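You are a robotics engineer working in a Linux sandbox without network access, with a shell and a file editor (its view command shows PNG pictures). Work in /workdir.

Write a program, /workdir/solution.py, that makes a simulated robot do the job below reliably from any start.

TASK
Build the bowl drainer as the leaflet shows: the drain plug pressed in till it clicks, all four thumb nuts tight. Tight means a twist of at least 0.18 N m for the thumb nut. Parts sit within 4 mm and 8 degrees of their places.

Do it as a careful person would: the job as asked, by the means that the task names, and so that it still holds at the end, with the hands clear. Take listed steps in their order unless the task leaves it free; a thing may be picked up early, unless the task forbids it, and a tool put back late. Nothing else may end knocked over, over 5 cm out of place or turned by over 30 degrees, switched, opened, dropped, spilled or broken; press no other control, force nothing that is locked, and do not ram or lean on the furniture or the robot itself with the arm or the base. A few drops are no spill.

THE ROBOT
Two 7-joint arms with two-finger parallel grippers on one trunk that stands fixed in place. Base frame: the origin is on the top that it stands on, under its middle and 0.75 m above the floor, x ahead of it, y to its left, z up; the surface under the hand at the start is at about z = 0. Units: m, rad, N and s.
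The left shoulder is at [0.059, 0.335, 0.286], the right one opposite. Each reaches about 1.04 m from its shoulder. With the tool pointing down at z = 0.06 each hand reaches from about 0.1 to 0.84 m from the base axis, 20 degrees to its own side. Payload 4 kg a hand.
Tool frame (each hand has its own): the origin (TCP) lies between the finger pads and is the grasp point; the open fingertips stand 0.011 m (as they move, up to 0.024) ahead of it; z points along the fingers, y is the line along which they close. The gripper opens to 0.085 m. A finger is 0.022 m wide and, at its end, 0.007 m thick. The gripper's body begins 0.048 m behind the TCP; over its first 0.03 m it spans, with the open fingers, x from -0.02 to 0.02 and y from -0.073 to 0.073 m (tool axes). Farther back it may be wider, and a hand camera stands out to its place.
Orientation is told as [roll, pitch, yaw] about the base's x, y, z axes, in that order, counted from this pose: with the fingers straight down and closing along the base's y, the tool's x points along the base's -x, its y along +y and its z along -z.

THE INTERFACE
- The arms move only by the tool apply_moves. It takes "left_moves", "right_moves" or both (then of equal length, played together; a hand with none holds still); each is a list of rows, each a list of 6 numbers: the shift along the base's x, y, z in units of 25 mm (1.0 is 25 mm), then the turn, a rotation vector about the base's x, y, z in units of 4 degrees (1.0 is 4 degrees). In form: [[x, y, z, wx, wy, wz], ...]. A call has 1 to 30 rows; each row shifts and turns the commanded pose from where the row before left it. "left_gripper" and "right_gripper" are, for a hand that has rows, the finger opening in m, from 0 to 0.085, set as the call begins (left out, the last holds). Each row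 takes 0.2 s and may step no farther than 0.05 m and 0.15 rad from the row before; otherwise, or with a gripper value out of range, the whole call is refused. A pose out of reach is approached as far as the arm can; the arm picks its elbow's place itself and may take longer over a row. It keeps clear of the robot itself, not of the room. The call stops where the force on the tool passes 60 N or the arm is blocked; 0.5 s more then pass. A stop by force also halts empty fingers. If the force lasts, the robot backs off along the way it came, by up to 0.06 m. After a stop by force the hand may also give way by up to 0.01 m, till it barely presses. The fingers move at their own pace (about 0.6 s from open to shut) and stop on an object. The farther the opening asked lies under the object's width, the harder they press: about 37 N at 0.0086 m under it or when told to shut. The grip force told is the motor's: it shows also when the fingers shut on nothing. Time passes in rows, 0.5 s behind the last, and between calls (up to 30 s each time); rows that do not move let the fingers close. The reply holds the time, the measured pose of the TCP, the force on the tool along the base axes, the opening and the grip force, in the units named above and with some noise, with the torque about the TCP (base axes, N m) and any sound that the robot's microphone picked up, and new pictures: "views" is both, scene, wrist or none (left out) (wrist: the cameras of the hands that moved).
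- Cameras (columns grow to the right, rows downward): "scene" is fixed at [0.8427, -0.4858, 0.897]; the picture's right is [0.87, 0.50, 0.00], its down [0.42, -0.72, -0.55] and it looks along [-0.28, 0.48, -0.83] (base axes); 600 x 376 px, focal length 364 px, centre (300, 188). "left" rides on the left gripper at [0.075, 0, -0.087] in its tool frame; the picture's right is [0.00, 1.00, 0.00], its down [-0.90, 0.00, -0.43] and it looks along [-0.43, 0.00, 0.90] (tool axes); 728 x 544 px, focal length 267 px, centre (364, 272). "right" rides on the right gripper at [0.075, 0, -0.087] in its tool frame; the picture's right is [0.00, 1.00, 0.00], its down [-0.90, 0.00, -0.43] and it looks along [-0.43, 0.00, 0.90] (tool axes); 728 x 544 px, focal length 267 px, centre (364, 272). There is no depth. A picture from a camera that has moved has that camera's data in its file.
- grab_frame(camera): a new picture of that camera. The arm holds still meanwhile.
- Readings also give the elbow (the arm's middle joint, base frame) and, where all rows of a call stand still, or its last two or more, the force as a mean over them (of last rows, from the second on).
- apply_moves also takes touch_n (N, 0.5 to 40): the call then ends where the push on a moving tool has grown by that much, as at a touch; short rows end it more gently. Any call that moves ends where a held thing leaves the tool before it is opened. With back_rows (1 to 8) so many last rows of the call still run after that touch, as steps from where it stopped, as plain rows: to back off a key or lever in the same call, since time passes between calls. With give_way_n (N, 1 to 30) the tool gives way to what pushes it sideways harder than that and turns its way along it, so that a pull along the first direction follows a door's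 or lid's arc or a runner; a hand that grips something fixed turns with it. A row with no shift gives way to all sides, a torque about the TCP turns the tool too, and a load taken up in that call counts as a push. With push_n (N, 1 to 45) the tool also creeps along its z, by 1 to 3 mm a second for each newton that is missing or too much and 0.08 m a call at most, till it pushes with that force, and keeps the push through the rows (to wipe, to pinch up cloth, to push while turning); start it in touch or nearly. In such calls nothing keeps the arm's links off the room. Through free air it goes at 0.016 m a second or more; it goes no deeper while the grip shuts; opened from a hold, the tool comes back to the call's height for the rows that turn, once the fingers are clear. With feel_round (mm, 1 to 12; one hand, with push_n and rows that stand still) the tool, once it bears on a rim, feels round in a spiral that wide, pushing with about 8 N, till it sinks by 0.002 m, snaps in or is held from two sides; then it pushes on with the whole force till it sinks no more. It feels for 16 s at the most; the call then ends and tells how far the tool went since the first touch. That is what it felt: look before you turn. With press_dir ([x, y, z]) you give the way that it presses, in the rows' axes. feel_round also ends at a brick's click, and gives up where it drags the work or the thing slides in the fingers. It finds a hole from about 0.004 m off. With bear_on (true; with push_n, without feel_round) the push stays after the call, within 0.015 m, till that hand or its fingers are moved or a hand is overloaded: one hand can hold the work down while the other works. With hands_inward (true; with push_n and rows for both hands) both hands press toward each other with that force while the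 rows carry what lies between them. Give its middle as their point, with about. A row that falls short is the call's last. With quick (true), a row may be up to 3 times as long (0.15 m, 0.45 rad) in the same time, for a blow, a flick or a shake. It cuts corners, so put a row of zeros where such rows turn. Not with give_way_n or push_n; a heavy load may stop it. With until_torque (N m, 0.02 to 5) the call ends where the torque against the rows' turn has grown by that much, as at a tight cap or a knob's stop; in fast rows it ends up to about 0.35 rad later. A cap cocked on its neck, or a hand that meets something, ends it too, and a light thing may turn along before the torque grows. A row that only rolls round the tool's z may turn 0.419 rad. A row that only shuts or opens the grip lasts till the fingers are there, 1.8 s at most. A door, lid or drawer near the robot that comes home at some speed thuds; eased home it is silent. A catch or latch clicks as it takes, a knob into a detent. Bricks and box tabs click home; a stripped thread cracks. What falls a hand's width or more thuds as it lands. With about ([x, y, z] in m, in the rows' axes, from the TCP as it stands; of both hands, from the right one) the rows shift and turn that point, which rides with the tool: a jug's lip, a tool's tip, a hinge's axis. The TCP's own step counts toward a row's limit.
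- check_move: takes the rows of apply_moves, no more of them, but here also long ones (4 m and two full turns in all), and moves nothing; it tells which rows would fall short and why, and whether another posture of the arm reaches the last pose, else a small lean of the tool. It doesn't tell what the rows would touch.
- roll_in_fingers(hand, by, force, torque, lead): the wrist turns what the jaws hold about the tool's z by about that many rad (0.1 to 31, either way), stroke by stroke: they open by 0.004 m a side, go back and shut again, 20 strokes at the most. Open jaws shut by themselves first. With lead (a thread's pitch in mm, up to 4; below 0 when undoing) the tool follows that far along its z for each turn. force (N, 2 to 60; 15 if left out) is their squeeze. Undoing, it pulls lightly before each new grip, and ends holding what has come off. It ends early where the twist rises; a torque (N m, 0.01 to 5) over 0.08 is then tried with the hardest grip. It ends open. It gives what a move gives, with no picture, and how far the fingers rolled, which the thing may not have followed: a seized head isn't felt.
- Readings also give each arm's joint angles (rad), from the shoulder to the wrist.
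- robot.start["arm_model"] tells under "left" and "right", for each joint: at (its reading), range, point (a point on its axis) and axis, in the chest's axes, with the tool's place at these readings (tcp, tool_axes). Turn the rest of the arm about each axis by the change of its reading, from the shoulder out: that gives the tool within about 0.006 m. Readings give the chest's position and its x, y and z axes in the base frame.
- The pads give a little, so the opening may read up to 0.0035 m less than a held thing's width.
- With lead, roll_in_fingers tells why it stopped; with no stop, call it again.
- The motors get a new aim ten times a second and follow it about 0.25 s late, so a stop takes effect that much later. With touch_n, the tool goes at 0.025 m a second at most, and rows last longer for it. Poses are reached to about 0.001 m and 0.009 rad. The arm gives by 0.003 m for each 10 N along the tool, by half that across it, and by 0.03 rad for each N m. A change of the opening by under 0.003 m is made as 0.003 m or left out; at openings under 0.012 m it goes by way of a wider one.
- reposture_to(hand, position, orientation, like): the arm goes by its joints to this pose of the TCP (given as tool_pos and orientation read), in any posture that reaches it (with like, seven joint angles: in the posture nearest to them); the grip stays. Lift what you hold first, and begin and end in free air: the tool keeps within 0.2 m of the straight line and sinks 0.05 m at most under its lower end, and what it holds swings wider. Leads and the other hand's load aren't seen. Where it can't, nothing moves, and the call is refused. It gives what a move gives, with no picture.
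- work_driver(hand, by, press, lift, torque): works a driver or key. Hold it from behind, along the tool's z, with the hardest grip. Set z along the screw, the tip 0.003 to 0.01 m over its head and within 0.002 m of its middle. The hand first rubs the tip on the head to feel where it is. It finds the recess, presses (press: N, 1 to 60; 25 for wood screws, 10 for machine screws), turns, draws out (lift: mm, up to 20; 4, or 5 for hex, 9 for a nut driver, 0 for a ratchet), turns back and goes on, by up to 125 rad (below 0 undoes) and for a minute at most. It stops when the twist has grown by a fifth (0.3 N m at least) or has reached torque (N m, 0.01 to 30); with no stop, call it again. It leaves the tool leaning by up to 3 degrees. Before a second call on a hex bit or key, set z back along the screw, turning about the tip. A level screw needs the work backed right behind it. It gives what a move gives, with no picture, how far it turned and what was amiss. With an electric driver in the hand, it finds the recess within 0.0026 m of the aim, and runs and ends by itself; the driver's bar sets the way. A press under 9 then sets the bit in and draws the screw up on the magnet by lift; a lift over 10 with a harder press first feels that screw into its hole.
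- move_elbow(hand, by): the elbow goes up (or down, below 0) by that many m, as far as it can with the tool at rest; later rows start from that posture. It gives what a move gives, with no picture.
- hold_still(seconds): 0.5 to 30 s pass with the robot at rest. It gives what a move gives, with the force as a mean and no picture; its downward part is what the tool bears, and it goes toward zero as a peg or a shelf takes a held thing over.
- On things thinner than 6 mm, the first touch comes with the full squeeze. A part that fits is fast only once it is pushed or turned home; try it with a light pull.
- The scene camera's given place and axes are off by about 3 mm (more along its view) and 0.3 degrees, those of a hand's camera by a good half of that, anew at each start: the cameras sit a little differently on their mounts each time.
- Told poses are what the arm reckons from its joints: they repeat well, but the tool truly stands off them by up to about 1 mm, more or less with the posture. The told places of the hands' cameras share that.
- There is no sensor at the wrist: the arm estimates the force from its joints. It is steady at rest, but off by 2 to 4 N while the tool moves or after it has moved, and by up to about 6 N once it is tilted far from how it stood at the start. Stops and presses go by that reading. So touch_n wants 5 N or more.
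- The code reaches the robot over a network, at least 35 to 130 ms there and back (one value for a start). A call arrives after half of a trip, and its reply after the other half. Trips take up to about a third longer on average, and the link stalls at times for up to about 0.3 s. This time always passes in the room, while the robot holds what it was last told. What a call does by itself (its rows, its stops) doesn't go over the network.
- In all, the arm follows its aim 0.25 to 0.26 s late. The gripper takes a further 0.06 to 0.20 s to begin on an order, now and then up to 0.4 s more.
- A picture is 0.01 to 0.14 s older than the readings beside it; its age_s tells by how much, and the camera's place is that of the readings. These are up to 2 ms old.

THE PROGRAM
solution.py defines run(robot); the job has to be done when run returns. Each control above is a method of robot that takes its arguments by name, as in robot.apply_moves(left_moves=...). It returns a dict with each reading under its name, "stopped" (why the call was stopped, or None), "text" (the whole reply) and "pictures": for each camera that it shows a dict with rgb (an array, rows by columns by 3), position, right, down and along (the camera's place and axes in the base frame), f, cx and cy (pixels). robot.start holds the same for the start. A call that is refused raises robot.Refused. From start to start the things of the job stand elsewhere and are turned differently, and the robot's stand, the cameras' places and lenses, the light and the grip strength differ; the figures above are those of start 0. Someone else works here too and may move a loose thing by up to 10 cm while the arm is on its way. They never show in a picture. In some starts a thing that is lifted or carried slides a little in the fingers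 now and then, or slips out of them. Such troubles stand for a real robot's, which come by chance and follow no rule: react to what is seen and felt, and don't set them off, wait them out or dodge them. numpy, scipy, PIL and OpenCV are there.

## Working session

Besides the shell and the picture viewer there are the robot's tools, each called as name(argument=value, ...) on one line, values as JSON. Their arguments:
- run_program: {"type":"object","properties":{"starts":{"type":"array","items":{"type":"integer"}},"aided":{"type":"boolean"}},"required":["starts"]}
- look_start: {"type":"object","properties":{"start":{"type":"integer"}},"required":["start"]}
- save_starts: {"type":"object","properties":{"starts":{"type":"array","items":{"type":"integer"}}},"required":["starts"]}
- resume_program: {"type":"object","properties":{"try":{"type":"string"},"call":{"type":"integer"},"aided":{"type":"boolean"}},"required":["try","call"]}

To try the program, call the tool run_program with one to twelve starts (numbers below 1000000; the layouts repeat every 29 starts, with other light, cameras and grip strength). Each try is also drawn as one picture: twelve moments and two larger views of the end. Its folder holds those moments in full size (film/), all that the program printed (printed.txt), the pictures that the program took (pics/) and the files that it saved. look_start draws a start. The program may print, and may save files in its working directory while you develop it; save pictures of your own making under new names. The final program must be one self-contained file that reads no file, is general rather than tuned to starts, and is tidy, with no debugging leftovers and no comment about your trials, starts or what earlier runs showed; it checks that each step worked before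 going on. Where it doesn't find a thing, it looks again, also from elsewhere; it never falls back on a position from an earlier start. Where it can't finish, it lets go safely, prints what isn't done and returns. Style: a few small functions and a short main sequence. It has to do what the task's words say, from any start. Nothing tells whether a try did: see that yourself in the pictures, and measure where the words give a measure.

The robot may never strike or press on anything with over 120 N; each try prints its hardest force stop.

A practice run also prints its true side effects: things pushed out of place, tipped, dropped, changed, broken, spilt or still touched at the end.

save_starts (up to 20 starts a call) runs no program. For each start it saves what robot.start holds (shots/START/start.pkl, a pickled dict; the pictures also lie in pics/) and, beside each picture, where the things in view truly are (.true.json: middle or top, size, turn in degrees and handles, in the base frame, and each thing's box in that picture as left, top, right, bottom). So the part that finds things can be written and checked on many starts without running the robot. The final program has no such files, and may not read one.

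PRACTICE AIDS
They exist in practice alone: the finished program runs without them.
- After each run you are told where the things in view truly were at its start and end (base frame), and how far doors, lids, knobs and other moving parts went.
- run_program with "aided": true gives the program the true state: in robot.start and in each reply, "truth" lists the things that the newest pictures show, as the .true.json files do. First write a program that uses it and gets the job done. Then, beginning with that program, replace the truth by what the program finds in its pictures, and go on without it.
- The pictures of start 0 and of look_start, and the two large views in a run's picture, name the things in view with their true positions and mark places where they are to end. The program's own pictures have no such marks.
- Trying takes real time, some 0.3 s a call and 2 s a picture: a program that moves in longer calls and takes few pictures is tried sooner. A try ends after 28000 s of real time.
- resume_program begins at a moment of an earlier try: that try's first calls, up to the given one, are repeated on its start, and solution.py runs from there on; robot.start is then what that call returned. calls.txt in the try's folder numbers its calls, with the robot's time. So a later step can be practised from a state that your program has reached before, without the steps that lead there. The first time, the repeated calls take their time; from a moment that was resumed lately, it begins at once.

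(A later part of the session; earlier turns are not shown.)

```bash
cd /workdir; ls; wc -l src/*.py; cat clean.sh; cat build.sh; cat ev.sh; ls runs
```

```text
all.py
build.sh
cal.py
clean.sh
dev.py
dims.pkl
dims.py
dims0.pkl
e1.py
e2.py
e3.py
e4.py
e5.py
e6.py
e7.py
e8.py
e9.py
ed.py
ev.sh
jl.sh
leaflets.pkl
lib.py
loads.pkl
mock.py
mont.py
pics
runall.sh
runs
shots
solution.py
src
src_006
src_008
src_bak_2150
start0
sum.sh
t1.py
t10.py
t11.py
t12.py
t13.py
t14.py
t15.py
t16.py
t17.py
t18.py
t19.py
t2.py
t20.py
t21.py
t22.py
t23.py
t24.py
t25.py
t26.py
t27.py
t28.py
t29.py
t3.py
t30.py
t31.py
t4.py
t5.py
t6.py
t7.py
t8.py
t9.py
v
z_dev.py
z_odd.py
   79 src/a_geom.py
  123 src/b_shape.py
  110 src/c_parts.py
  202 src/d_view.py
   84 src/e_find.py
  111 src/f_kinds.py
  220 src/g_arm.py
  285 src/h_world.py
   69 src/i_plan.py
  366 src/j_work.py
 1649 total
sed -E "s/(left|right) joints allow a turn about the tool's z of: \[[^]]*\]( \| )?//; s/; the commanded pose now lies on the row's line, as far along as the tool got//g; s/\| stopped in row.*//; s/the force on the tool changed by as much as was asked/TOUCH/; s/stopped in row [0-9]+ \((left|right) hand\): the force on the tool changed by as much as was asked//; s/hardest press of base, trunk or arm so far/HARD/; s/_moves//; s/'//g; s/, views: wrist/ V/; s/(left|right)_gripper/g/; s/stops so far/st/; s/apply //" "$@" | sed -E "s/ *HARD: [0-9]+ N \| st: [0-9]+//; s/ q\[[^]]*\] sw-?[0-9]+ lee[0-9]+//" | grep -vE '^#[0-9]+ t[0-9.]+ \[[^]]*\] \{(left|right): [0-9]+(, g: [0-9.]+)?( V)?\} *(HARD: [0-9]+ N \| st: [0-9]+)? *$' | awk '/^   load/{if(l){l=0;next} l=1} {print}'
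cd /workdir; cat src/[a-z]_*.py z_dev.py $1 > solution.py; python3 -c "import solution"
# events only
grep -vE "^#[0-9]+ t[0-9.]+ \[[^]]*\] (apply|move_|repos) \{[^}]*\}  *(hardest press[^@]*)?@" "$@" | sed -E "s/hardest press of base, trunk or arm so far/HARD/; s/ q\[[^]]*\] sw-?[0-9]+ lee[0-9]+//; s/stopped in row [0-9]+ \((left|right) hand\): the force on the tool changed by as much as was asked/TOUCH/; s/_moves//; s/'//g; s/stops so far/st/; s/\[[0-9.]+\+[0-9.]+s\] //; s/apply //" | awk '/^   load/{if(l){l=0;next} l=1} {print}' | cut -c1-${W:-210}
003_start1
004_start1
005_start0
006_start0
006_start17
007_start4
007_start6
008_start14
008_start7
009_start0
009_start4
010_start35
010_start49
011_start1163
011_start2083
```

```bash
cd /workdir; for r in runs/011_start*; do echo == $r; sh ev.sh $r/printed.txt | grep -E "Once|short|REFUSED|relay|felt|snap|HARD|slip|left the" | cut -c1-200 | head -50; done
```

```text
== runs/011_start1163
#69 t172.0 {right: 5, push_n: 35}  heard: snap @ p[485, -55, 50]
   felt d[ 2.5  0.8 -0.5] r[0.4 1.3 0. ] F [-1.9  0.4  3.2] M [ 190.  -70. -190.] gap 12.7 j7 -0.64
Once more, as no way to take the rack leg to its place.
Once more, as no way to take the rack leg to its place.
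Once more, as no way to take the rack leg to its place.
Once more, as no way to take the rack leg to its place.
Once more, as no way to take the rack leg to its place.
Once more, as no way to take the rack leg to its place.
== runs/011_start2083
#82 t207.9 {left: 10, push_n: 42}  heard: snap @ p[413, 21, 60]
#93 t229.4 {left: 7, views: wrist, touch_n: 9} stopped in row 6 (left hand): the held thing left the tool  @ p[358, -36, 103]
Once more, as the spoon holder slipped out of the fingers.
Once more, as the rack leg lies otherwise than it seemed.
   felt d[ 2.6  0.2 -1. ] r[1.  1.4 0.4] F [-2.5 -2.5  2. ] M [ -60. -260. -160.] gap 13.2 j7 -0.83
#226 t530.5 {right: 24} stopped in row 13 (right hand): the held thing left the tool  @ p[578, -12, 84]
Once more, as the thumb nut slipped out of the fingers.
   felt d[ 0.6 -0.6  7. ] r[-0.5 -0.1  1.1] F [-2.5 -0.9  6.2] M [-230.  -10. -110.] gap 25.5 j7 -0.42
```

```bash
cd /workdir; W=230 sh ev.sh runs/011_start1163/printed.txt | grep -n -B14 -A25 "no way" | sed -n 1,120p
```

```text
112-   lowered d[ 0.2 -0.4 -0.4] r[-0.3 -0.2  0.2] F [-1.3 -0.5  3.2] M [140. -80. 240.] gap 13.2 j7 0.67
113-   pressed d[-0.1  0.4 -0.4] r[-0.6 -0.4  0.1] F [-4.4 -1.1 14.7] M [-30.  10. 190.] gap 13.2 j7 0.67
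114-   tray drip tray q0.56 d[-0.4  0.  -0.3] r[ 0.1 -0.   0. ] 
115-   inspect rack leg q0.56 d[ 3.9 -2.8  0.6] r[-1.1 -1.3  0.1] 
116-===== rack leg real 700 call 132
117-   plan rack leg 2.61 right 
118-   relocate rack leg q0.84 d[-3.7  3.7  0.2] r[ 0.   0.  -0.3] 
119-   load q0.73 d[-0.2 -1.2  0.8] r[ 0.5 -0.3 -0.5] 
120-   tray drip tray q0.76 d[0.3 0.  0.3] r[-0.1  0.  -0.1] 
121-   lowered d[ 0.3 -0.2 -0.2] r[-0.2 -0.1 -0.2] F [-3.4 -2.9  3.7] M [190. -60. 330.] gap 13.2 j7 0.84
122-   pressed d[ 0.4  0.1 -0.4] r[-0.2 -0.3 -0.1] F [-6.2 -1.9 14.3] M [100. 110. 310.] gap 13.2 j7 0.84
123-   tray drip tray q0.74 d[-0.2  0.2  0.1] r[-0.1  0.   0.2] 
124-   inspect rack leg q0.65 d[-0.7 -0.  -0. ] r[ 0.2  0.7 -0. ] 
125-===== rack leg real 757 call 144
126:Once more, as no way to take the rack leg to its place.
127-===== rack leg real 767 call 144
128-   find rack leg [(0.86, [887, -290, 12], 90), (0.86, [888, -290, 12], 90), (0.48, [927, -330, 13], 90), (0.5, [867, -270, 13], 90), (0.34, [971, -305, 13], 90), (0.46, [954, -287, 11], 90), (0.37, [984, -315, 7], 90)]
129:Once more, as no way to take the rack leg to its place.
130-===== rack leg real 806 call 146
131-   find rack leg [(0.87, [887, -291, 12], 90), (0.87, [887, -291, 12], 90), (0.41, [970, -304, 10], 90), (0.36, [970, -305, 13], 90), (0.46, [930, -264, 11], 89), (0.4, [970, -304, 10], 90)]
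132:Once more, as no way to take the rack leg to its place.
133-===== rack leg real 833 call 148
134-   find rack leg [(0.84, [888, -290, 13], 90), (0.84, [888, -290, 13], 90), (0.33, [971, -305, 13], 90), (0.45, [930, -263, 12], 90), (0.4, [970, -303, 11], 90), (0.38, [984, -315, 7], 90)]
135:Once more, as no way to take the rack leg to its place.
136-===== rack leg real 860 call 150
137-   find rack leg [(0.87, [888, -290, 12], 90), (0.86, [888, -290, 12], 90), (0.35, [971, -305, 13], 90), (0.48, [918, -251, 13], 90), (0.42, [979, -311, 9], 91), (0.41, [971, -304, 12], 90)]
138:Once more, as no way to take the rack leg to its place.
139-===== rack leg real 887 call 152
140-   find rack leg [(0.85, [887, -290, 13], 90), (0.86, [887, -290, 13], 89), (0.34, [971, -305, 13], 90), (0.46, [918, -251, 13], 90), (0.5, [867, -270, 13], 90), (0.4, [971, -304, 11], 90), (0.35, [943, -277, 13], 90)]
141:Once more, as no way to take the rack leg to its place.
142-===== rack leg real 913 call 154
143-   find rack leg [(0.85, [888, -290, 12], 90), (0.85, [888, -290, 12], 90), (0.36, [971, -305, 13], 90), (0.5, [918, -252, 13], 90), (0.42, [994, -325, 7], 90), (0.4, [971, -304, 11], 90)]
144-   plan rack leg 8.97 right 
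145-   relocate rack leg q0.85 d[-2.4  1.1  0.3] r[ 0.   0.  -0.3] 
146-   load q0.71 d[ 0.6 -0.6  0.8] r[ 0.2 -0.1 -0.2] 
147-   tray drip tray q0.80 d[ 0.1  0.3 -0.1] r[ 0.  -0.  -0.1] 
148-#168 t461.2 {right: 11, touch_n: 7} TOUCH  @ p[580, -298, 139]
149-   lowered d[0. 0. 2.] r[0.1 0.1 0.1] F [-2.7 -0.8  2.4] M [ 320. -250.  320.] gap 12.7 j7 0.74
150-   pressed d[1.  0.3 1.4] r[-0.3 -0.2 -0. ] F [-6.  -1.2 15.2] M [  90. -160.  270.] gap 13.2 j7 0.73
151-   tray drip tray q0.74 d[-0.   0.4  0. ] r[-0.1 -0.1 -0.1] 
152-   inspect rack leg q0.57 d[-2.6  2.5 -0.2] r[1.7 2.  0.6] 
153-Fitted: 4 x rack leg.
154-===== wire shelf real 1002 call 171
155-   plan wire shelf 0.74 right 
156-   relocate wire shelf q0.81 d[-0.2  0.8  0.5] r[-0. -0.  0.] 
157-   load q0.61 d[ 0.2 -0.   0. ] r[0.2 0.4 0. ] 
158-   tray drip tray q0.69 d[ 0.4 -0.4  0.6] r[0.1 0.1 0.2] 
159-   lowered d[ 0.9 -0.2  0.2] r[ 0.3 -0.1  0.1] F [0.9 0.4 4.7] M [  80. -170.  120.] gap 46.3 j7 0.31
160-   pressed d[ 1.  -0.1  0.2] r[ 0.3 -0.1  0.1] F [ 0.4  0.1 12.2] M [160. 110.  70.] gap 46.3 j7 0.31
161-   tray drip tray q0.64 d[ 0.5 -0.   0.3] r[-0.1  0.   0. ] 
162-   inspect wire shelf q0.65 d[ 0.7 -0.1 -0.1] r[ 0.8 -0.5  0. ] 
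163-Fitted: 1 x wire shelf.
164-===== side rail real 1068 call 184
165-   plan side rail 0.32 right 
166-   relocate side rail q0.92 d[-0.3  0.2 -0.5] r[-0. -0. -0.] 
```

```bash
cd /workdir; cat src/j_work.py
```

```text
# ---------------------------------------------------------------- the work

LEAD = 1.0 * MM / (2 * np.pi)  # how far a nut sinks for each rad
TIGHT = 0.26  # N m


class Worker:
    """Both arms at the bench."""

    def __init__(self, robot):
        self.robot, self.bench = robot, Bench()
        self.arms = [Arm(robot, side) for side in ("left", "right")]

    def travel(self, arm, goal, **options):
        """Parks the other arm and goes up and over everything, to the goal or as near above it as is clear."""
        self.park(but=arm)
        self.pass_over(arm, goal, **options)

    def park(self, but=None):
        for arm in self.arms:
            if arm is not but and not arm.at(arm.parking, 0.05, 4):
                self.pass_over(arm, arm.parking)
        return True

    def pass_over(self, arm, goal, look=False, gap=None):
        goal = arm.within_reach(at_height(goal, max(goal[2, 3], self.bench.clear_height(arm, goal))))
        for again in (False, True):
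            if again or arm.wound_up():
                self.go_round(arm, goal if again else arm.tool)
            arm.lift_elbow()
            way = self.way_over(arm, goal)
            arm.follow(between(arm.tool, way[0], 0.02) + [tool for a, b in zip(way, way[1:]) for tool in between(a, b, 0.047)], gap)
            if arm.at(way[-1], 0.015, 0.1):
                break
            log("short", arm, way[-1])
            arm.shunned.append(goal)
        else:
            raise Trouble(f"the {arm.side} arm does not get there")
        arm.lift_elbow()
        arm.go(at_height(goal, arm.tool[2, 3]), goal, step=0.025, look=look)
        if not arm.at(goal, 8 * MM):
            log("short", arm, goal)
            arm.shunned.append(goal)
            raise Trouble(f"the {arm.side} arm does not get there")

    def way_over(self, arm, goal):
        """The poses from over here to over a goal. A load goes round the tray and stays low, in case it should fall."""
        sweep = arm.sweep(goal, self.bench.detour(arm.tool[:3, 3], goal[:3, 3], arm.shoulder) if arm.load else [])
        rows, heights, slope = np.arange(len(sweep)), np.array([tool[2, 3] for tool in sweep]), 0.0
        if arm.load:
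            heights[1:-1], slope = min(heights[[0, -1]]) + 0.026, 0.07
        for _ in range(5):
            way = [arm.within_reach(at_height(tool, height)) for tool, height in zip(sweep, heights)]
            needed = [max(self.bench.clear_height(arm, tool), (tool[2, 3] + 0.04) * (arm.leeway(tool) < 0.08)) for tool in way]
            needed = (needed - slope * np.maximum(np.abs(rows - rows[:, None]) - 1, 0)).max(1)
            if (needed < heights + MM).all():
                break
            heights = np.maximum(heights, needed)
        return way

    @staticmethod
    def go_round(arm, goal):
        """Goes high up and on to above a goal by the joints, where they are wound up or the straight way fell short."""
        arm.go(arm.within_reach(at_height(arm.tool, HIGH)), step=0.03)
        arm.repose(arm.within_reach(at_height(righted(goal, 1), HIGH)))

    def withdraw(self, arm, **options):
        """Goes straight up till the hand is clear."""
        free = backed_off(arm.tool)
        height = max(free[2, 3] + 0.012, self.bench.clear_height(arm, free) + 5 * MM)
        arm.rise(free, shifted(free, UP * 0.012), arm.within_reach(at_height(free, height)), **options)

    def look_at(self, point, height):
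        """The pictures (one or none) of a point of the bench, from about so high above it."""
        def appraise(cost, arm, tool):
            return cost + 40 * max(0, self.bench.clear_height(arm, tool) - tool[2, 3]), (arm, tool)
        options, arms = [], [arm for arm in self.arms if arm.load] or self.arms
        for arm, yaw, lean in itertools.product(arms, np.arange(12) * np.pi / 6, (0, 0.3)):
            turn = rot(UP * yaw) @ DOWN @ rot(Y * lean)
            tool = pose(point - turn @ carry(CAMERA, np.array([0, -0.3, 1]) * height), turn)
            options.append((arm.strain(tool) + 3 * lean + apart(tool, arm.tool) + 0.3 * twist(tool, arm.tool), arm, tool))
        choice = cheapest(options, appraise)[1]
        if choice is None:
            return []
        self.travel(*choice, look=True, gap=None if choice[0].load else OPEN)
        return [choice[0].view]

    def survey(self):
        """Looks the bench over and finds the parts, the plainly seen ones first."""
        bench, scene = self.bench, self.robot.start["pictures"]["scene"]
        far, near = [View(scene, told_place(scene))] + [arm.view for arm in self.arms if arm.view], []
        bench.find_mat(far)
        for side in (0.2, -0.2):
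            if bench.mat is None:
                far += self.look_at(np.array([0.55, side, 0]), 0.45)
                bench.find_mat(far)
        if bench.mat is None:
            raise Trouble("the mat is not to be seen")
        self.place_leaflet(far)
        for column, x in enumerate((-0.33, -0.11, 0.11, 0.33)):
            for y in (0.07, -0.09)[::(-1) ** column]:
                near += self.look_at(carry(bench.mat, (x, y, 0)), 0.27)
        bench.mat = fit(MAT_SHAPE, bench.mat, near or far, spread((3, 3, 0), (0, 0, 0.4)))[0]
        self.place_leaflet(far + near)
        for least, kind in itertools.product((0.63, 0.5), KIT):
            bench.find(kind, far + near, bench.mat, (1.1, 0.56), least)
        return True

    def place_leaflet(self, views):
        self.bench.find_leaflet(views)
        for arm in self.arms:
            arm.ledge = carry(self.bench.leaflet, LEAFLET_TOP)

    def search(self, kind):
        """Looks from place to place till all parts of this kind are found."""
        bench, views = self.bench, []
        spots = list(carry(bench.mat, [(x, y, 0) for x in np.arange(0.42, -0.43, -0.14) for y in (0.11, -0.02, -0.15)]))
        for thing in bench.missing(kind):
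            if thing.lost_at is not None:
                spots = [thing.lost_at] + sorted(spots, key=lambda spot: np.linalg.norm(spot - thing.lost_at))
        for (height, least), spot in itertools.product(((0.18, 0.55), (0.13, 0.5)), spots):
            if not bench.missing(kind):
                return
            views = views[-2:] + self.look_at(spot, height + kind.shape.radius)
            bench.find_near(kind, views, spot, least)
        if not bench.loose(kind):
            raise Stuck(f"a {kind.name} is not to be found")

    def relocate(self, thing, view):
        """Measures a loose part anew in a picture; looks round it if it does not clearly lie as it did."""
        before, earlier = thing.place, thing.views[:2]
        place, quality = self.bench.measure(thing, before, [view])
        log("relocate", thing, place, quality)
        if quality < 0.58:
            thing.lose(thing.middle)
            self.bench.find_near(thing.kind, [view], thing.lost_at, max(0.45, quality + 0.1))
            if thing.place is not None:
                place, earlier = thing.place, []
            elif quality < (0.36 if thing.kind is PLUG else 0.45):
                raise Trouble(f"the {thing.kind.name} is not where it was")
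        thing.place = min((place @ twin for twin in thing.kind.twins), key=lambda twin: twist(twin, before))
        thing.views = [view] + earlier

    def watch_tray(self, arm):
        """Measures the tray anew in the hand's picture or, if it is not seen there, from higher up."""
        bench, load = self.bench, arm.bodies(arm.tool)[2:]
        place, quality = bench.measure_tray(bench.tray.place, [arm.view], 2, load)
        log("tray", bench.tray, place, quality)
        if quality < 0.5:
            views = self.look_at(bench.tray.middle, 0.34) or [arm.view]
            guesses = Evidence(views, [], flat(*bench.tray.middle[:2]), (0.6, 0.6), 3 * MM).candidates(TRAY.shape, TRAY.rests[0], 2 * np.pi, 3)
            place, quality = max((bench.measure_tray(guess, views, 5) for guess in [bench.tray.place] + [guess for _, guess in guesses]),
                                 key=quality_of)
            log("tray", bench.tray, place, quality)
        if quality < 0.4:
            raise Trouble("the tray is not to be seen")
        bench.move_tray(place)

    @staticmethod
    def watch_load(arm):
        """Measures in the hand's picture how the part lies in the fingers; tells whether it is seen there."""
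        pinch = carry(arm.tool, (0, 0, finger_tip(arm.gap) - 4 * MM))
        (still, as_gripped), (slid, as_slid) = (
            fit(arm.load.shape, arm.tool @ arm.gripped, [arm.view], errors, about=pinch)
            for errors in (spread((0.9, 0.4, 0.35), (0.5, 0.4, 0.5), arm.tool @ arm.level), spread((3, 0.5, 4), (0.7, 5, 0.7), arm.tool)))
        log("load", arm, ((still, as_gripped), (slid, as_slid)))
        if as_slid > max(as_gripped + 0.12, 0.35):
            arm.gripped = arm.held = inverse(arm.tool) @ slid
        elif as_gripped > 0.3:
            arm.held = inverse(arm.tool) @ still
        return as_gripped > 0.3 or as_slid > 0.35

    def take(self, move):
        """Looks at the part from close by and grips it."""
        arm, hold, thing = move.arm, move.hold, move.thing
        thing.place = move.start
        self.travel(arm, backed_off(move.start @ hold.tool), gap=OPEN, look=True)
        self.relocate(thing, arm.view)
        tool = thing.place @ hold.tool
        worse = self.bench.crowding(hold, thing.place, [thing]) - self.bench.crowding(hold, move.start, [thing])
        swung = twist(thing.place, move.start) > 0.55 or angle(thing.place[:3, 2], move.start[:3, 2]) > 0.42
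        if apart(thing.place, move.start) > 0.012 or swung or worse > 1.5 or arm.posture(tool)[0] > 0.725:
            raise Trouble(f"the {thing.kind.name} lies otherwise than it seemed")
        arm.go(at_height(backed_off(tool), arm.tool[2, 3]), gap=hold.opening)
        arm.go(backed_off(tool), tool, step=5 * MM, touch_n=9)
        if arm.at(tool, 2.5 * MM):
            arm.follow([], gap=hold.width - 9 * MM, rest=1)
            if max(hold.width - (3 if thing.kind is PLUG else 4.5) * MM, hold.width / 2) < arm.gap < hold.width + 2.5 * MM:
                return arm.load_up(thing, hold)
            thing.refuted.append(thing.place)
            arm.follow([], gap=hold.opening, rest=1)
        arm.shunned.append(tool)
        self.withdraw(arm)
        raise Trouble(f"the fingers missed the {thing.kind.name}")

    @staticmethod
    def let_go(arm, **options):
        arm.load.place, arm.load = arm.tool @ arm.held, None
        arm.follow([], gap=arm.grip + 11 * MM, rest=1, **options)

    def set_down(self, arm, place):
        """Lays the load on the bench."""
        self.travel(arm, place @ inverse(arm.held), look=True)
        self.watch_load(arm)
        thing, tool = arm.load, self.bench.grounded(arm.load.shape, place) @ inverse(arm.held)
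        arm.go(at_height(tool, arm.tool[2, 3]), shifted(tool, -UP * 2 * MM), step=3 * MM, touch_n=6)
        self.let_go(arm)
        self.withdraw(arm, look=True)
        thing.views = [arm.view]

    def aim(self, arm, seat):
        """Brings the load just over its seat, by pictures, and gives the tool's pose for the seated part."""
        bench, kind = self.bench, arm.load.kind
        self.travel(arm, bench.tray.place @ seat @ inverse(arm.held), look=True)
        for _ in range(5):
            seen = self.watch_load(arm)
            self.watch_tray(arm)
            home = bench.tray.place @ seat @ inverse(arm.held)
            if not seen or bench.clearance(arm.bodies(home)[:2]) < -3 * MM:
                raise Trouble(f"the {kind.name} is held badly")
            hover = shifted(home, UP * (kind.entry + 7 * MM))
            aside = apart(at_height(hover, arm.tool[2, 3]), arm.tool)
            if aside < 3.5 * MM and arm.at(hover, 0.02):
                return home
            if not arm.at(arm.within_reach(at_height(hover, arm.tool[2, 3])), 0.012, 0.2):
                self.travel(arm, home, look=True)
            elif arm.go(at_height(hover, max(arm.tool[2, 3] - 2 * aside, hover[2, 3])), hover, step=5 * MM, touch_n=9, look=True):
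                self.withdraw(arm, look=True)
        raise Trouble(f"the {kind.name} does not get over its place")

    @staticmethod
    def insert(arm, home):
        """Lowers the load into its seat and presses it home (a nut: onto its thread); tells whether it went all the way."""
        kind = arm.load.kind
        force, slack = {PLUG: (35, 3.5 * MM), NUT: (6, 7 * MM)}.get(kind, (15, 3.5 * MM))
        arm.go(shifted(home, UP * (kind.entry + 5 * MM)), step=8 * MM)
        arm.go(shifted(home, UP * (kind.entry + 4 * MM)), shifted(home, -UP * 2 * MM), step=3 * MM, touch_n=7)
        log("lowered", arm, home)
        if arm.tool[2, 3] - home[2, 3] > slack:
            arm.press(max(force, 9), 3, feel_round=4)
            log("felt", arm, home)
        arm.press(force, 5)
        log("pressed", arm, home)
        return arm.tool[2, 3] - home[2, 3] < slack

    def click_in(self, arm, thing):
        """Presses on the plug's top with the shut fingertips till it clicks."""
        clicks, top = arm.clicks, carry(thing.place, UP * thing.shape.high[2]) + UP * finger_tip(0)
        tool = min((pose(top, rot(UP * yaw) @ DOWN) for yaw in np.arange(12) * np.pi / 6),
                   key=lambda tool: arm.strain(tool) + twist(tool, arm.tool))
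        self.travel(arm, tool, gap=0)
        arm.go(shifted(tool, -UP * 2 * MM), step=4 * MM, touch_n=7)
        log("lowered", arm, tool)
        arm.press(42, 10)
        log("pressed", arm, tool)
        proud = arm.tool[2, 3] - top[2] > 3 * MM
        self.withdraw(arm)
        if arm.clicks == clicks and proud:
            thing.lose(thing.middle)
            raise Trouble("the drain plug does not click in")
        if arm.clicks == clicks:
            print("The drain plug is pressed down to its place, but no click was heard.")

    def screw_on(self, arm):
        """Starts a nut in the grip that brought it and runs it down in the fingers; tells whether it came tight on the rail."""
        start, axis, room = arm.tool, (arm.tool @ arm.held)[:3, 3], 2.6 + arm.spin * arm.joints[6]
        turns = np.linspace(0, np.clip(room, 0.1, 2.6), 21)[1:]
        arm.follow([shifted(turned(start, -UP * turn, axis), -UP * turn * LEAD) for turn in turns])
        over = (arm.tool @ arm.held)[:3, 3] + UP * (6 * MM + finger_tip(arm.gap))
        log("stroke", arm, plumb(over, arm.tool))
        self.let_go(arm)
        arm.rise(plumb(over, arm.tool))
        arm.go(plumb(over, arm.tool), step=2 * MM)
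        free_runs = 0
        for _ in range(6):
            stopped = arm.note(self.robot.roll_in_fingers(hand=arm.side, by=16, force=20, torque=TIGHT, lead=1.0))
            log("stroke", arm, plumb(over, arm.tool))
            if arm.gap < arm.grip:
                return False
            if "torque" in stopped and (free_runs >= 2 or arm.tool[2, 3] < over[2] - 2.5 * MM):
                return True
            free_runs += not stopped
        return False

    def inspect(self, thing, views):
        """Checks in pictures, if need be from elsewhere too, that a fitted part sits where it belongs."""
        for again in (False, True):
            views = again and self.look_at(thing.middle, 0.12 + thing.shape.radius) or views
            place, quality = fit(thing.shape, thing.place, views, spread((1.5, 1.5, 2), 1.5), self.bench.bodies(thing))
            log("inspect", thing, place, quality)
            off = np.linalg.norm(carry(place, thing.shape.middle) - thing.middle) > 6 * MM or angle(place[:3, 2], UP) > 0.12
            if quality > 0.3 and not (off and quality > 0.5):
                return
        thing.lose(thing.middle)
        thing.place = place if quality > 0.5 else None
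        raise Trouble(f"the {thing.kind.name} does not sit right")

    def put_in(self, move):
        """Brings the load into its seat; gives its pose on the tray."""
        seat = inverse(self.bench.tray.place) @ move.goal
        for _ in range(3):
            if self.insert(move.arm, self.aim(move.arm, seat)):
                return seat
            self.withdraw(move.arm)
        move.arm.shunned.append(move.goal @ move.hold.tool)
        raise Trouble(f"the {move.thing.kind.name} does not go in")

    def mount(self, move):
        """Puts the load in, makes it fast, lets go and checks it."""
        arm, thing, clicks = move.arm, move.thing, move.arm.clicks
        seat = self.put_in(move)
        tight = thing.kind is NUT and self.screw_on(arm)
        if arm.load:
            self.let_go(arm, look=True)
        thing.seat, close_up = seat, arm.view
        self.withdraw(arm, look=True)
        views = [view for view in (close_up, arm.view) if view]
        self.watch_tray(arm)
        self.inspect(thing, views)
        if thing.kind is NUT and not tight:
            thing.seat = None
            raise Stuck("a thumb nut does not get tight")
        if thing.kind is PLUG and arm.clicks == clicks:
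            self.click_in(arm, thing)

    def fit_next(self, kind, seats):
        """Makes one move with a part of this kind; tells whether all its seats are filled."""
        for wanted in (TRAY, kind):
            self.search(wanted)
        move = next_move(self.bench, self.arms, kind, self.bench.empty_seats(kind, seats))
        self.take(move)
        if move.seat is None:
            self.set_down(move.arm, move.goal)
            move.thing.place = self.bench.grounded(kind.shape, kind.levelled(move.thing.place))
        else:
            self.mount(move)
        return not self.bench.empty_seats(kind, seats)

    def persist(self, tries, step, *arguments):
        """Repeats a step, each time with empty hands, till it tells that it is through."""
        for _ in range(tries):
            try:
                for arm in self.arms:
                    if arm.load:
                        self.set_down(arm, arm.source)
                if step(*arguments):
                    return
            except (Trouble, self.robot.Refused) as trouble:
                print(f"Once more, as {trouble}.")
        raise Stuck("the same step went wrong too often")


def run(robot):
    worker = Worker(robot)
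    try:
        worker.persist(3, worker.survey)
        for kind, places in LEAFLET_STEPS:
            worker.persist(8 + 3 * len(places), worker.fit_next, kind, places)
            print(f"Fitted: {len(places)} x {kind.name}.")
    except Stuck as reason:
        left = [kind.name for kind, places in LEAFLET_STEPS if worker.bench.empty_seats(kind, places)]
        print(f"Stopped, as {reason}. Not fitted: {', '.join(left)}.")
    with contextlib.suppress(Stuck):
        worker.persist(3, worker.park)
```

```bash
cd /workdir; cat src/i_plan.py src/h_world.py
```

```text
# ---------------------------------------------------------------- planning

Move = collections.namedtuple("Move", "arm hold thing start goal seat")


def cheapest(options, appraise):
    """The best outcome of options that are listed with a least cost; appraising them is slow."""
    best = np.inf, None
    for option in sorted(options, key=lambda option: option[0]):
        if option[0] < best[0]:
            best = min(best, appraise(*option), key=lambda outcome: outcome[0])
    return best


def plan(bench, arms, starts, goals, ways):
    """The cost of the easiest move from one of the starts (part, pose) to one of the goals (seat, pose), and that move."""
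    things = [thing for thing, _ in starts]
    kind = things[0].kind

    def stances(arm, hold, places):
        options = [(max(arm.strain(tool), arm.strain(shifted(tool, UP * (kind.entry + 0.03)))), label, place @ twin)
                   for label, place in places for twin in kind.twins for tool in [place @ twin @ hold.tool] if tool[2, 2] < -0.4]
        return [option for option in options if option[0] < np.inf]

    def appraise(_, arm, hold, takes, puts):
        release = hold._replace(opening=min(hold.opening, hold.width + 10 * MM))
        take_cost, take = cheapest(takes, lambda cost, thing, place: (cost + bench.crowding(hold, place, [thing]), (thing, place)))
        if take is None:
            return np.inf, None
        put_cost, put = cheapest(puts, lambda cost, seat, place: (cost + bench.crowding(release, place, take[:1]), (place, seat)))
        return hold.cost + 0.3 * arm.at(arm.parking) + take_cost + put_cost, put and Move(arm, hold, *take, *put)

    options = []
    for arm, hold in itertools.product(arms, ways):
        takes = stances(arm, hold, starts)
        puts = takes and stances(arm, hold, goals)
        if puts:
            options.append((hold.cost + sum(min(stance[0] for stance in side) for side in (takes, puts)), arm, hold, takes, puts))
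    return cheapest(options, appraise)


def best_way(bench, arms, starts, goals, rests, spots):
    """The cost of bringing a part to a seat, if need be laid down on the way as in these rests, and the first move."""
    kind = starts[0][0].kind
    best = plan(bench, arms, starts, goals, kind.holds)
    for depth, rest in enumerate(rests):
        for spot, yaw in itertools.product(spots, np.arange(8 // kind.repeats if rest[2, 2] > 0.999 else 8) * np.pi / 4):
            place = flat(*spot[:2], 0, heading(bench.mat) + yaw) @ rest
            if best[0] > 7 + 7 * depth and bench.clearance([(kind.shape, place)]) > 8 * MM:
                cost, move = plan(bench, arms, starts, [(None, place)], kind.all_holds)
                if cost + 3 < best[0]:
                    onward, _ = best_way(bench, arms, [(move.thing, place)], goals, rests[:depth], spots[:3])
                    best = min(best, (cost + 3 + onward, move), key=lambda outcome: outcome[0])
    return best


def next_move(bench, arms, kind, free_seats):
    """A move that fits a loose part of this kind or, failing that, lays one where and how it is better taken."""
    starts = [(thing, thing.place) for thing in bench.loose(kind)]
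    goals = [(seat, bench.tray.place @ seat) for seat in free_seats]
    cost, move = best_way(bench, arms, starts, goals, [kind.rests[0], kind.halfway], bench.free_spots(kind.shape)[:8])
    if move is None:
        for thing, _ in starts:
            thing.lose(thing.middle)
        raise Trouble(f"no way to take the {kind.name} to its place")
    log("plan", kind.name, round(cost, 2), move.arm.side, "relay" * (move.seat is None))
    return move


# ---------------------------------------------------------------- the bench and what lies on it

MAT_SHAPE = mat()
LEAFLET = Shape().solid([(x, y, z) for x in (-222, 222) for y, z in ((-12, 0), (142, 272), (168, 272), (240, 0))], DARK).done(10)
LEAFLET_TOP = [(x, 0.152, 0.264) for x in np.linspace(-0.21, 0.21, 15)]
DRAWINGS = [(-155, 48, 55, 50), (-25, 55, 80, 65), (125, 50, 130, 68), (-152, 128, 80, 40), (-50, 125, 65, 40), (50, 130, 60, 50),
            (150, 128, 60, 45), (-155, 218, 80, 40), (-50, 218, 85, 45), (50, 220, 80, 45), (152, 220, 60, 45), (-98, 290, 210, 20)]


class Thing:
    """A part of the kit: where it is (None if that is not known), the pictures of it there, and its seat on the tray.

    refuted lists the poses in which it seemed to lie till the fingers found it otherwise.
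    """

    def __init__(self, kind):
        self.kind, self.shape, self.views, self.refuted = kind, kind.shape, [], []
        self.place = self.seat = self.lost_at = None

    @property
    def middle(self):
        return carry(self.place, self.shape.middle)

    def refutations(self, place):
        return sum(np.linalg.norm(carry(place, self.shape.middle) - carry(other, self.shape.middle)) < 0.01
                   and angle(place[:3, 2], other[:3, 2]) < 0.5 for other in self.refuted)

    def lose(self, near):
        self.place, self.seat, self.lost_at, self.views = None, None, near * [1, 1, 0], []


def distance(shape, place, other, where):
    """About how far two placed shapes are apart, if they are near each other."""
    least = 0.05
    for solid, body, frame in ((shape, other, inverse(place) @ where), (other, shape, inverse(where) @ place)):
        points = carry(frame, body.probes)
        points = points[((points > solid.low - 0.02) & (points < solid.high + 0.02)).all(1)]
        if len(points):
            least = min(least, solid.clearance(points).min())
    return least


def best_views(shape, place, views):
    """Those three of the pictures that show a placed shape best."""
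    middle, shares = carry(place, shape.middle), {view: view.shows(shape, place) for view in views}
    return sorted((view for view in views if shares[view] > 0.35),
                  key=lambda view: np.linalg.norm(view.frame[:3, 3] - middle) / view.focal / shares[view])[:3]


class Bench:
    """The mat, the leaflet behind it and the parts of the kit, as far as they have been seen."""

    def __init__(self):
        self.things = [Thing(kind) for kind, count in KIT.items() for _ in range(count)]
        self.tray, self.mat, self.leaflet = self.things[0], None, None

    def bodies(self, *but):
        return [(thing.shape, thing.place) for thing in self.things if thing.place is not None and thing not in but]

    def obstacles(self, *but):
        return self.bodies(*but) + ([] if self.leaflet is None else [(LEAFLET, self.leaflet)])

    def missing(self, kind):
        return [thing for thing in self.things if thing.kind is kind and thing.place is None]

    def loose(self, kind):
        return [thing for thing in self.things if thing.kind is kind and thing.place is not None and thing.seat is None]

    def empty_seats(self, kind, seats):
        taken = [thing.seat for thing in self.things if thing.kind is kind and thing.seat is not None]
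        return [seat for seat in seats if all(apart(seat, other) > MM for other in taken)]

    def move_tray(self, place):
        self.tray.place = place
        for thing in self.things:
            if thing.seat is not None:
                thing.place = place @ thing.seat

    def floor(self, points):
        """The height of the mat or the table under these points."""
        return MAT * (np.abs(carry(inverse(self.mat), points)[..., :2]) < MAT_SHAPE.high[:2]).all(-1)

    def on_table(self, points):
        """Whether a part could lie at these points: on the table, before or beside the leaflet."""
        x, y, _ = np.moveaxis(carry(inverse(self.leaflet), points), -1, 0)
        return (carry(inverse(self.mat), points)[..., 1] > -0.215) & ((y < 0) | (np.abs(x) > 0.22))

    def grounded(self, shape, place, others=()):
        """The pose, raised or lowered till the shape touches what is under it."""
        points = carry(place, shape.probes)
        under = self.floor(points)
        for other, where in others:
            under = np.maximum(under, other.top_under(points, where))
        return shifted(place, UP * (under - points[:, 2]).max())

    def settled(self, shape, place, others=()):
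        """The pose into which the shape would tip from this one."""
        def height(trial):
            return carry(trial, shape.middle)[2]
        place, step = self.grounded(shape, place, others), np.radians(6)
        for _ in range(12):
            best = min((self.grounded(shape, turned(place, rot(UP * k * np.pi / 2) @ self.mat[:3, 0] * step,
                                                    carry(place, shape.middle)), others) for k in range(4)), key=height)
            place, step = (best, step) if height(best) < height(place) - 0.02 * MM else (place, step / 3)
            if step < 0.01:
                break
        return place

    def clearance(self, bodies, but=()):
        """The least distance of these placed shapes from the leaflet and the parts."""
        least = 0.05
        for (shape, place), (other, where) in itertools.product(bodies, self.obstacles(*but)):
            if np.linalg.norm(carry(place, shape.middle) - carry(where, other.middle)) < shape.radius + other.radius + 0.01:
                least = min(least, distance(shape, place, other, where))
        return least

    def headroom(self, bodies):
        """The least height of these placed shapes over the mat or the table."""
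        points = np.vstack([carry(place, shape.corners) for shape, place in bodies])
        edge = np.max([self.floor(points + side * self.mat[:3, k] * 2 * MM) for k in (0, 1) for side in (-1, 1)], 0)
        return (points[:, 2] - edge).min()

    def roofed(self, bodies, but):
        """Whether something stands over these placed shapes, so that they cannot come straight down."""
        points = np.vstack([carry(place, shape.probes) for shape, place in bodies])
        return any((shape.top_under(points, place, 4 * MM) > points[:, 2] + 0.01).any()
                   for shape, place in self.bodies(*but) if place[2, 3] > 0.05)

    def crowding(self, hold, place, but):
        """How little room the hand has at a hold on a part in this place; infinite where it has none."""
        tool = place @ hold.tool
        ahead = tool[:3, 2] * (finger_tip(hold.width) - finger_tip(hold.opening))
        hand = [(gripper(round(hold.opening / MM)), shifted(tool, ahead)), (WRIST, tool)]
        below = self.headroom(hand) / MM
        beside = self.clearance(hand, but) / MM if below > 0.3 and not self.roofed(hand, but) else -np.inf
        return max(0, 2 - below) + max(0, 4 - beside) ** 2 / 5 if beside > -3 else np.inf

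    def clear_height(self, arm, tool):
        """The height at which the hand and its load are over everything at a pose."""
        margin = 18 * MM
        points = np.vstack([carry(place, shape.probes[::2]) for shape, place in arm.bodies(at_height(tool, 0))])
        height = MAT + margin - points[:, 2].min()
        for shape, place in self.obstacles():
            corners = carry(place, shape.corners)
            low, high = corners.min(0) - 1.5 * margin, corners.max(0) + 1.5 * margin
            near = points[((points[:, :2] > low[:2]) & (points[:, :2] < high[:2])).all(1) & (points[:, 2] + height < high[2])]
            if len(near):
                height = max(height, (np.minimum(shape.top_under(near, place, margin), high[2]) - near[:, 2]).max())
        return height

    def detour(self, start, goal, shoulder):
        """The points by which to go to a goal with little of the way over the tray, behind it or at arm's length."""
        first, last = carry(inverse(self.tray.place), [start, goal])
        near, far = 0.23 * np.sign([first[0], last[0]])
        posts = [(x, y, first[2]) for x, y in ((near, -0.15), (last[0], -0.15), (far, -0.15), (far, last[1]))]

        def cost(route):
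            way = np.vstack([np.linspace(a, b, 30) for a, b in zip((first, *route), (*route, last))])
            remote = np.linalg.norm((np.abs(carry(self.tray.place, way)) - np.abs(shoulder))[:, :2], axis=1) > 0.69
            risk = 1 + 5 * ((np.abs(way[:, 0]) < 0.19) & (way[:, 1] > -0.115)) + 2 * remote
            return np.linalg.norm(np.diff(way[:, :2], axis=0), axis=1) @ risk[1:] + 0.01 * len(route)
        route = min((route for count in range(4) for route in itertools.combinations(posts, count)), key=cost)
        return [carry(self.tray.place, post) for post in route]

    def free_spots(self, shape):
        """Places on the mat that have room round them, the roomiest near its middle first."""
        grid = carry(self.mat, [(x, y, 0) for x in np.arange(-0.36, 0.37, 0.02) for y in np.arange(-0.12, 0.13, 0.02)])
        room = np.min([other.clearance(carry(inverse(where), grid + UP * 0.012)) for other, where in self.obstacles()], 0)
        worth = np.minimum(room - shape.radius, 0.05) - 0.08 * np.linalg.norm(grid - self.mat[:3, 3], axis=1)
        spots = []
        for k in np.argsort(-worth):
            if room[k] > min(shape.radius, 0.03) and all(np.linalg.norm(grid[k] - spot) > 0.05 for spot in spots):
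                spots.append(grid[k])
        return spots

    def find_mat(self, views):
        """Finds the mat; its y axis points to the leaflet, on the robot's side."""
        guesses = Evidence(views, [], flat(0.55), (0.9, 1.2), 4 * MM).candidates(MAT_SHAPE, np.eye(4), np.pi, 3)
        place, quality = max((fit(MAT_SHAPE, guess, views, spread((8, 8, 0), (0, 0, 1))) for _, guess in guesses), key=quality_of)
        if quality > 0.4:
            self.mat = place @ flat(yaw=np.pi * (place[:3, 1] @ place[:3, 3] > 0))

    def find_leaflet(self, views):
        """Finds the leaflet, which leans behind the mat, by the lay-out of its drawings."""
        x, y = np.meshgrid(np.arange(-450, 451, 5), np.arange(5, 306, 5))
        pattern = sum((np.abs(x - a) <= w / 2) & (np.abs(y - b) <= h / 2) for a, b, w, h in DRAWINGS)[:, 48:-48].astype(np.float32)
        sheet, fits = np.dstack([x, y, 0 * x]) @ rot(X * np.pi / 3).T * MM, []
        for back, yaw in itertools.product(np.arange(0.165, 0.25, 0.007), np.radians(np.arange(-12, 13, 3))):
            frame, ink = self.mat @ flat(0, back, 0, yaw), 0
            for view in views:
                pixels = view.project(carry(frame, sheet))[0]
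                grey, free = np.log(view.sample(pixels)[..., 0] + 10), view.pick(view.free, pixels).astype(np.float32)
                ink += free * np.clip(cv2.blur(grey * free, (15, 15)) / (cv2.blur(free, (15, 15)) + 0.01) - grey, -0.2, 0.2)
            score = cv2.matchTemplate(ink, pattern - cv2.blur(pattern, (15, 15)), cv2.TM_CCOEFF_NORMED)[0]
            fits.append((frame @ flat((score.argmax() - 48) * 5 * MM), score.max()))
        self.leaflet = max(fits, key=quality_of)[0]

    def measure(self, thing, guess, views):
        """The best fit of a loose part near a guess: lying level in some way, or tipped over an edge."""
        kind, shape, others, views = thing.kind, thing.shape, self.bodies(thing), best_views(thing.shape, guess, views)
        if not views:
            return guess, 0.0
        props = [body for body in others if distance(shape, guess, *body) < 6 * MM]
        turn, roll = min(np.degrees(4 * MM / shape.radius), 12), 12 * (kind is NUT)

        def level_fit(start):
            start = self.grounded(shape, start, [body for body in props if body[0] is TRAY.shape])
            errors = spread((4, 4, 0.5), (0.3, 0.3, turn))
            errors[3:, 3] += start[:3, 2] * np.radians(roll) * (abs(start[2, 2]) < 0.9)
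            place, quality = fit(shape, start, views, errors, others)
            return kind.levelled(place), quality - kind.oddness(kind.levelled(place))

        def or_tipped(level, *starts):
            fits, tried = [level], [level[0]]
            if kind is not TRAY and (props or self.at_edge(shape, level[0])):
                for start in [*starts] + [self.settled(shape, shifted(level[0], side * 6 * MM * self.mat[:3, k]), props)
                                          for k in (0, 1) for side in (-1, 1)]:
                    if all(twist(start, other) > 0.07 or abs(start[2, 3] - other[2, 3]) > 3 * MM for other in tried):
                        tried.append(start)
                        place, quality = fit(shape, start, views, spread((4, 4, 1.5), turn), others)
                        floating = min(apart(place, self.grounded(shape, place, under)) for under in (props, []))
                        fits.append((place, quality - kind.oddness(place) - 0.01 - 10 * max(0, floating - 2 * MM)))
                        if twist(place, kind.levelled(place)) < 0.15:
                            fits.append(level_fit(kind.levelled(place)))
            return max(fits, key=quality_of)

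        def or_propped(fitted):
            """A large part that fits poorly may rest on something that has not been seen there."""
            if kind is TRAY or shape.radius < 0.03 or not 0.25 < fitted[1] < 0.55:
                return fitted
            place, quality = fit(shape, shifted(fitted[0], UP * 4 * MM), views, spread((6, 6, 5), (10, 10, turn)), others)
            floating = apart(place, self.grounded(shape, place))
            return (place, quality - kind.oddness(place) - 0.05) if quality > 0.65 and floating < 4 * MM else fitted

        def backing(fitted):
            shown = [sum(view.edges(shape, place, others).weight.sum() for view in views + thing.views) for place, _ in (fitted, first)]
            earlier = [fit(shape, fitted[0], [view], spread(2, (3, 3, 3 + roll), fitted[0]), others)[1] for view in thing.views]
            quality = np.mean([fitted[1], *(np.array(earlier) - kind.oddness(fitted[0]))])
            return (quality - 0.55) * (shown[0] + 1) / (shown[1] + 1) + 0.01 * (fitted is first)

        def standing(fitted):
            return fitted[1] - 0.4 * thing.refutations(fitted[0])

        first = or_tipped(level_fit(kind.levelled(guess)), guess)
        rivals = [first] + [level_fit(start) for start in kind.lookalikes(first[0]) if first[1] > 0.2]
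        close = [rival for rival in rivals if standing(rival) > max(map(standing, rivals)) - 0.12]
        best = max(close, key=backing) if len(close) > 1 else close[0]
        return or_propped(first if best is first else or_tipped(best))

    def measure_tray(self, guess, views, doubt, load=()):
        """The best fit of the tray near a guess, with the fitted parts riding on it."""
        riders = [(thing.shape, guess @ thing.seat) for thing in self.things if thing.seat is not None]
        return fit(TRAY.shape, guess, views, spread((doubt, doubt, 0.6), (0.15, 0.15, 0.3 * doubt)), [*riders, *load])

    def at_edge(self, shape, place):
        """Whether the mat's edge runs under the shape or close by it."""
        points = carry(place, shape.corners)
        return np.ptp([self.floor(points + side * 3 * MM * self.mat[:3, k]) for k in (0, 1) for side in (-1, 1)]) > 0

    def find(self, kind, views, frame, size, least):
        """Looks in a patch of the bench for the parts of this kind whose place is not known."""
        missing, shape = self.missing(kind), kind.shape
        if not missing:
            return
        evidence, guesses, fits = Evidence([view.suited_to(shape) for view in views], self.bodies(), frame, size), [], []
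        for rest in kind.rests:
            turn = 2 * np.pi / (kind.repeats if abs(rest[2, 2]) > 0.999 else 1)
            for rank, (score, guess) in enumerate(evidence.candidates(shape, rest, turn, len(missing) + 8, self.on_table)):
                overlaps = self.clearance([(shape, guess)], [self.tray]) < -2 * MM
                guesses.append((score - 0.12 * overlaps - 0.02 * (rank // len(missing)), guess))
        guesses.sort(key=lambda guess: -guess[0])
        for score, guess in guesses:
            known = any(quality > 0.7 and np.linalg.norm(carry(guess, shape.middle) - carry(place, shape.middle)) < 0.012 for place, quality in fits)
            if not known and score > 0.55 * guesses[0][0] and len(fits) < 2 * (len(missing) + len(kind.rests)) + 3:
                fits.append(self.measure(missing[0], guess, views))
        log("find", kind.name, [(round(float(q), 2), (carry(p, kind.shape.middle) / MM).round().astype(int).tolist(), round(np.degrees(angle(p[:3, 2], UP)))) for (p, q) in fits if q > 0.3])
        for place, quality in sorted(fits, key=quality_of, reverse=True):
            if missing and quality > least and self.clearance([(shape, place)]) > -2.5 * MM:
                thing = missing.pop()
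                thing.place, thing.views = place, best_views(shape, place, views)

    def find_near(self, kind, views, spot, least):
        self.find(kind, views, flat(*spot), np.full(2, 0.24 + 2 * kind.shape.radius), least)
```

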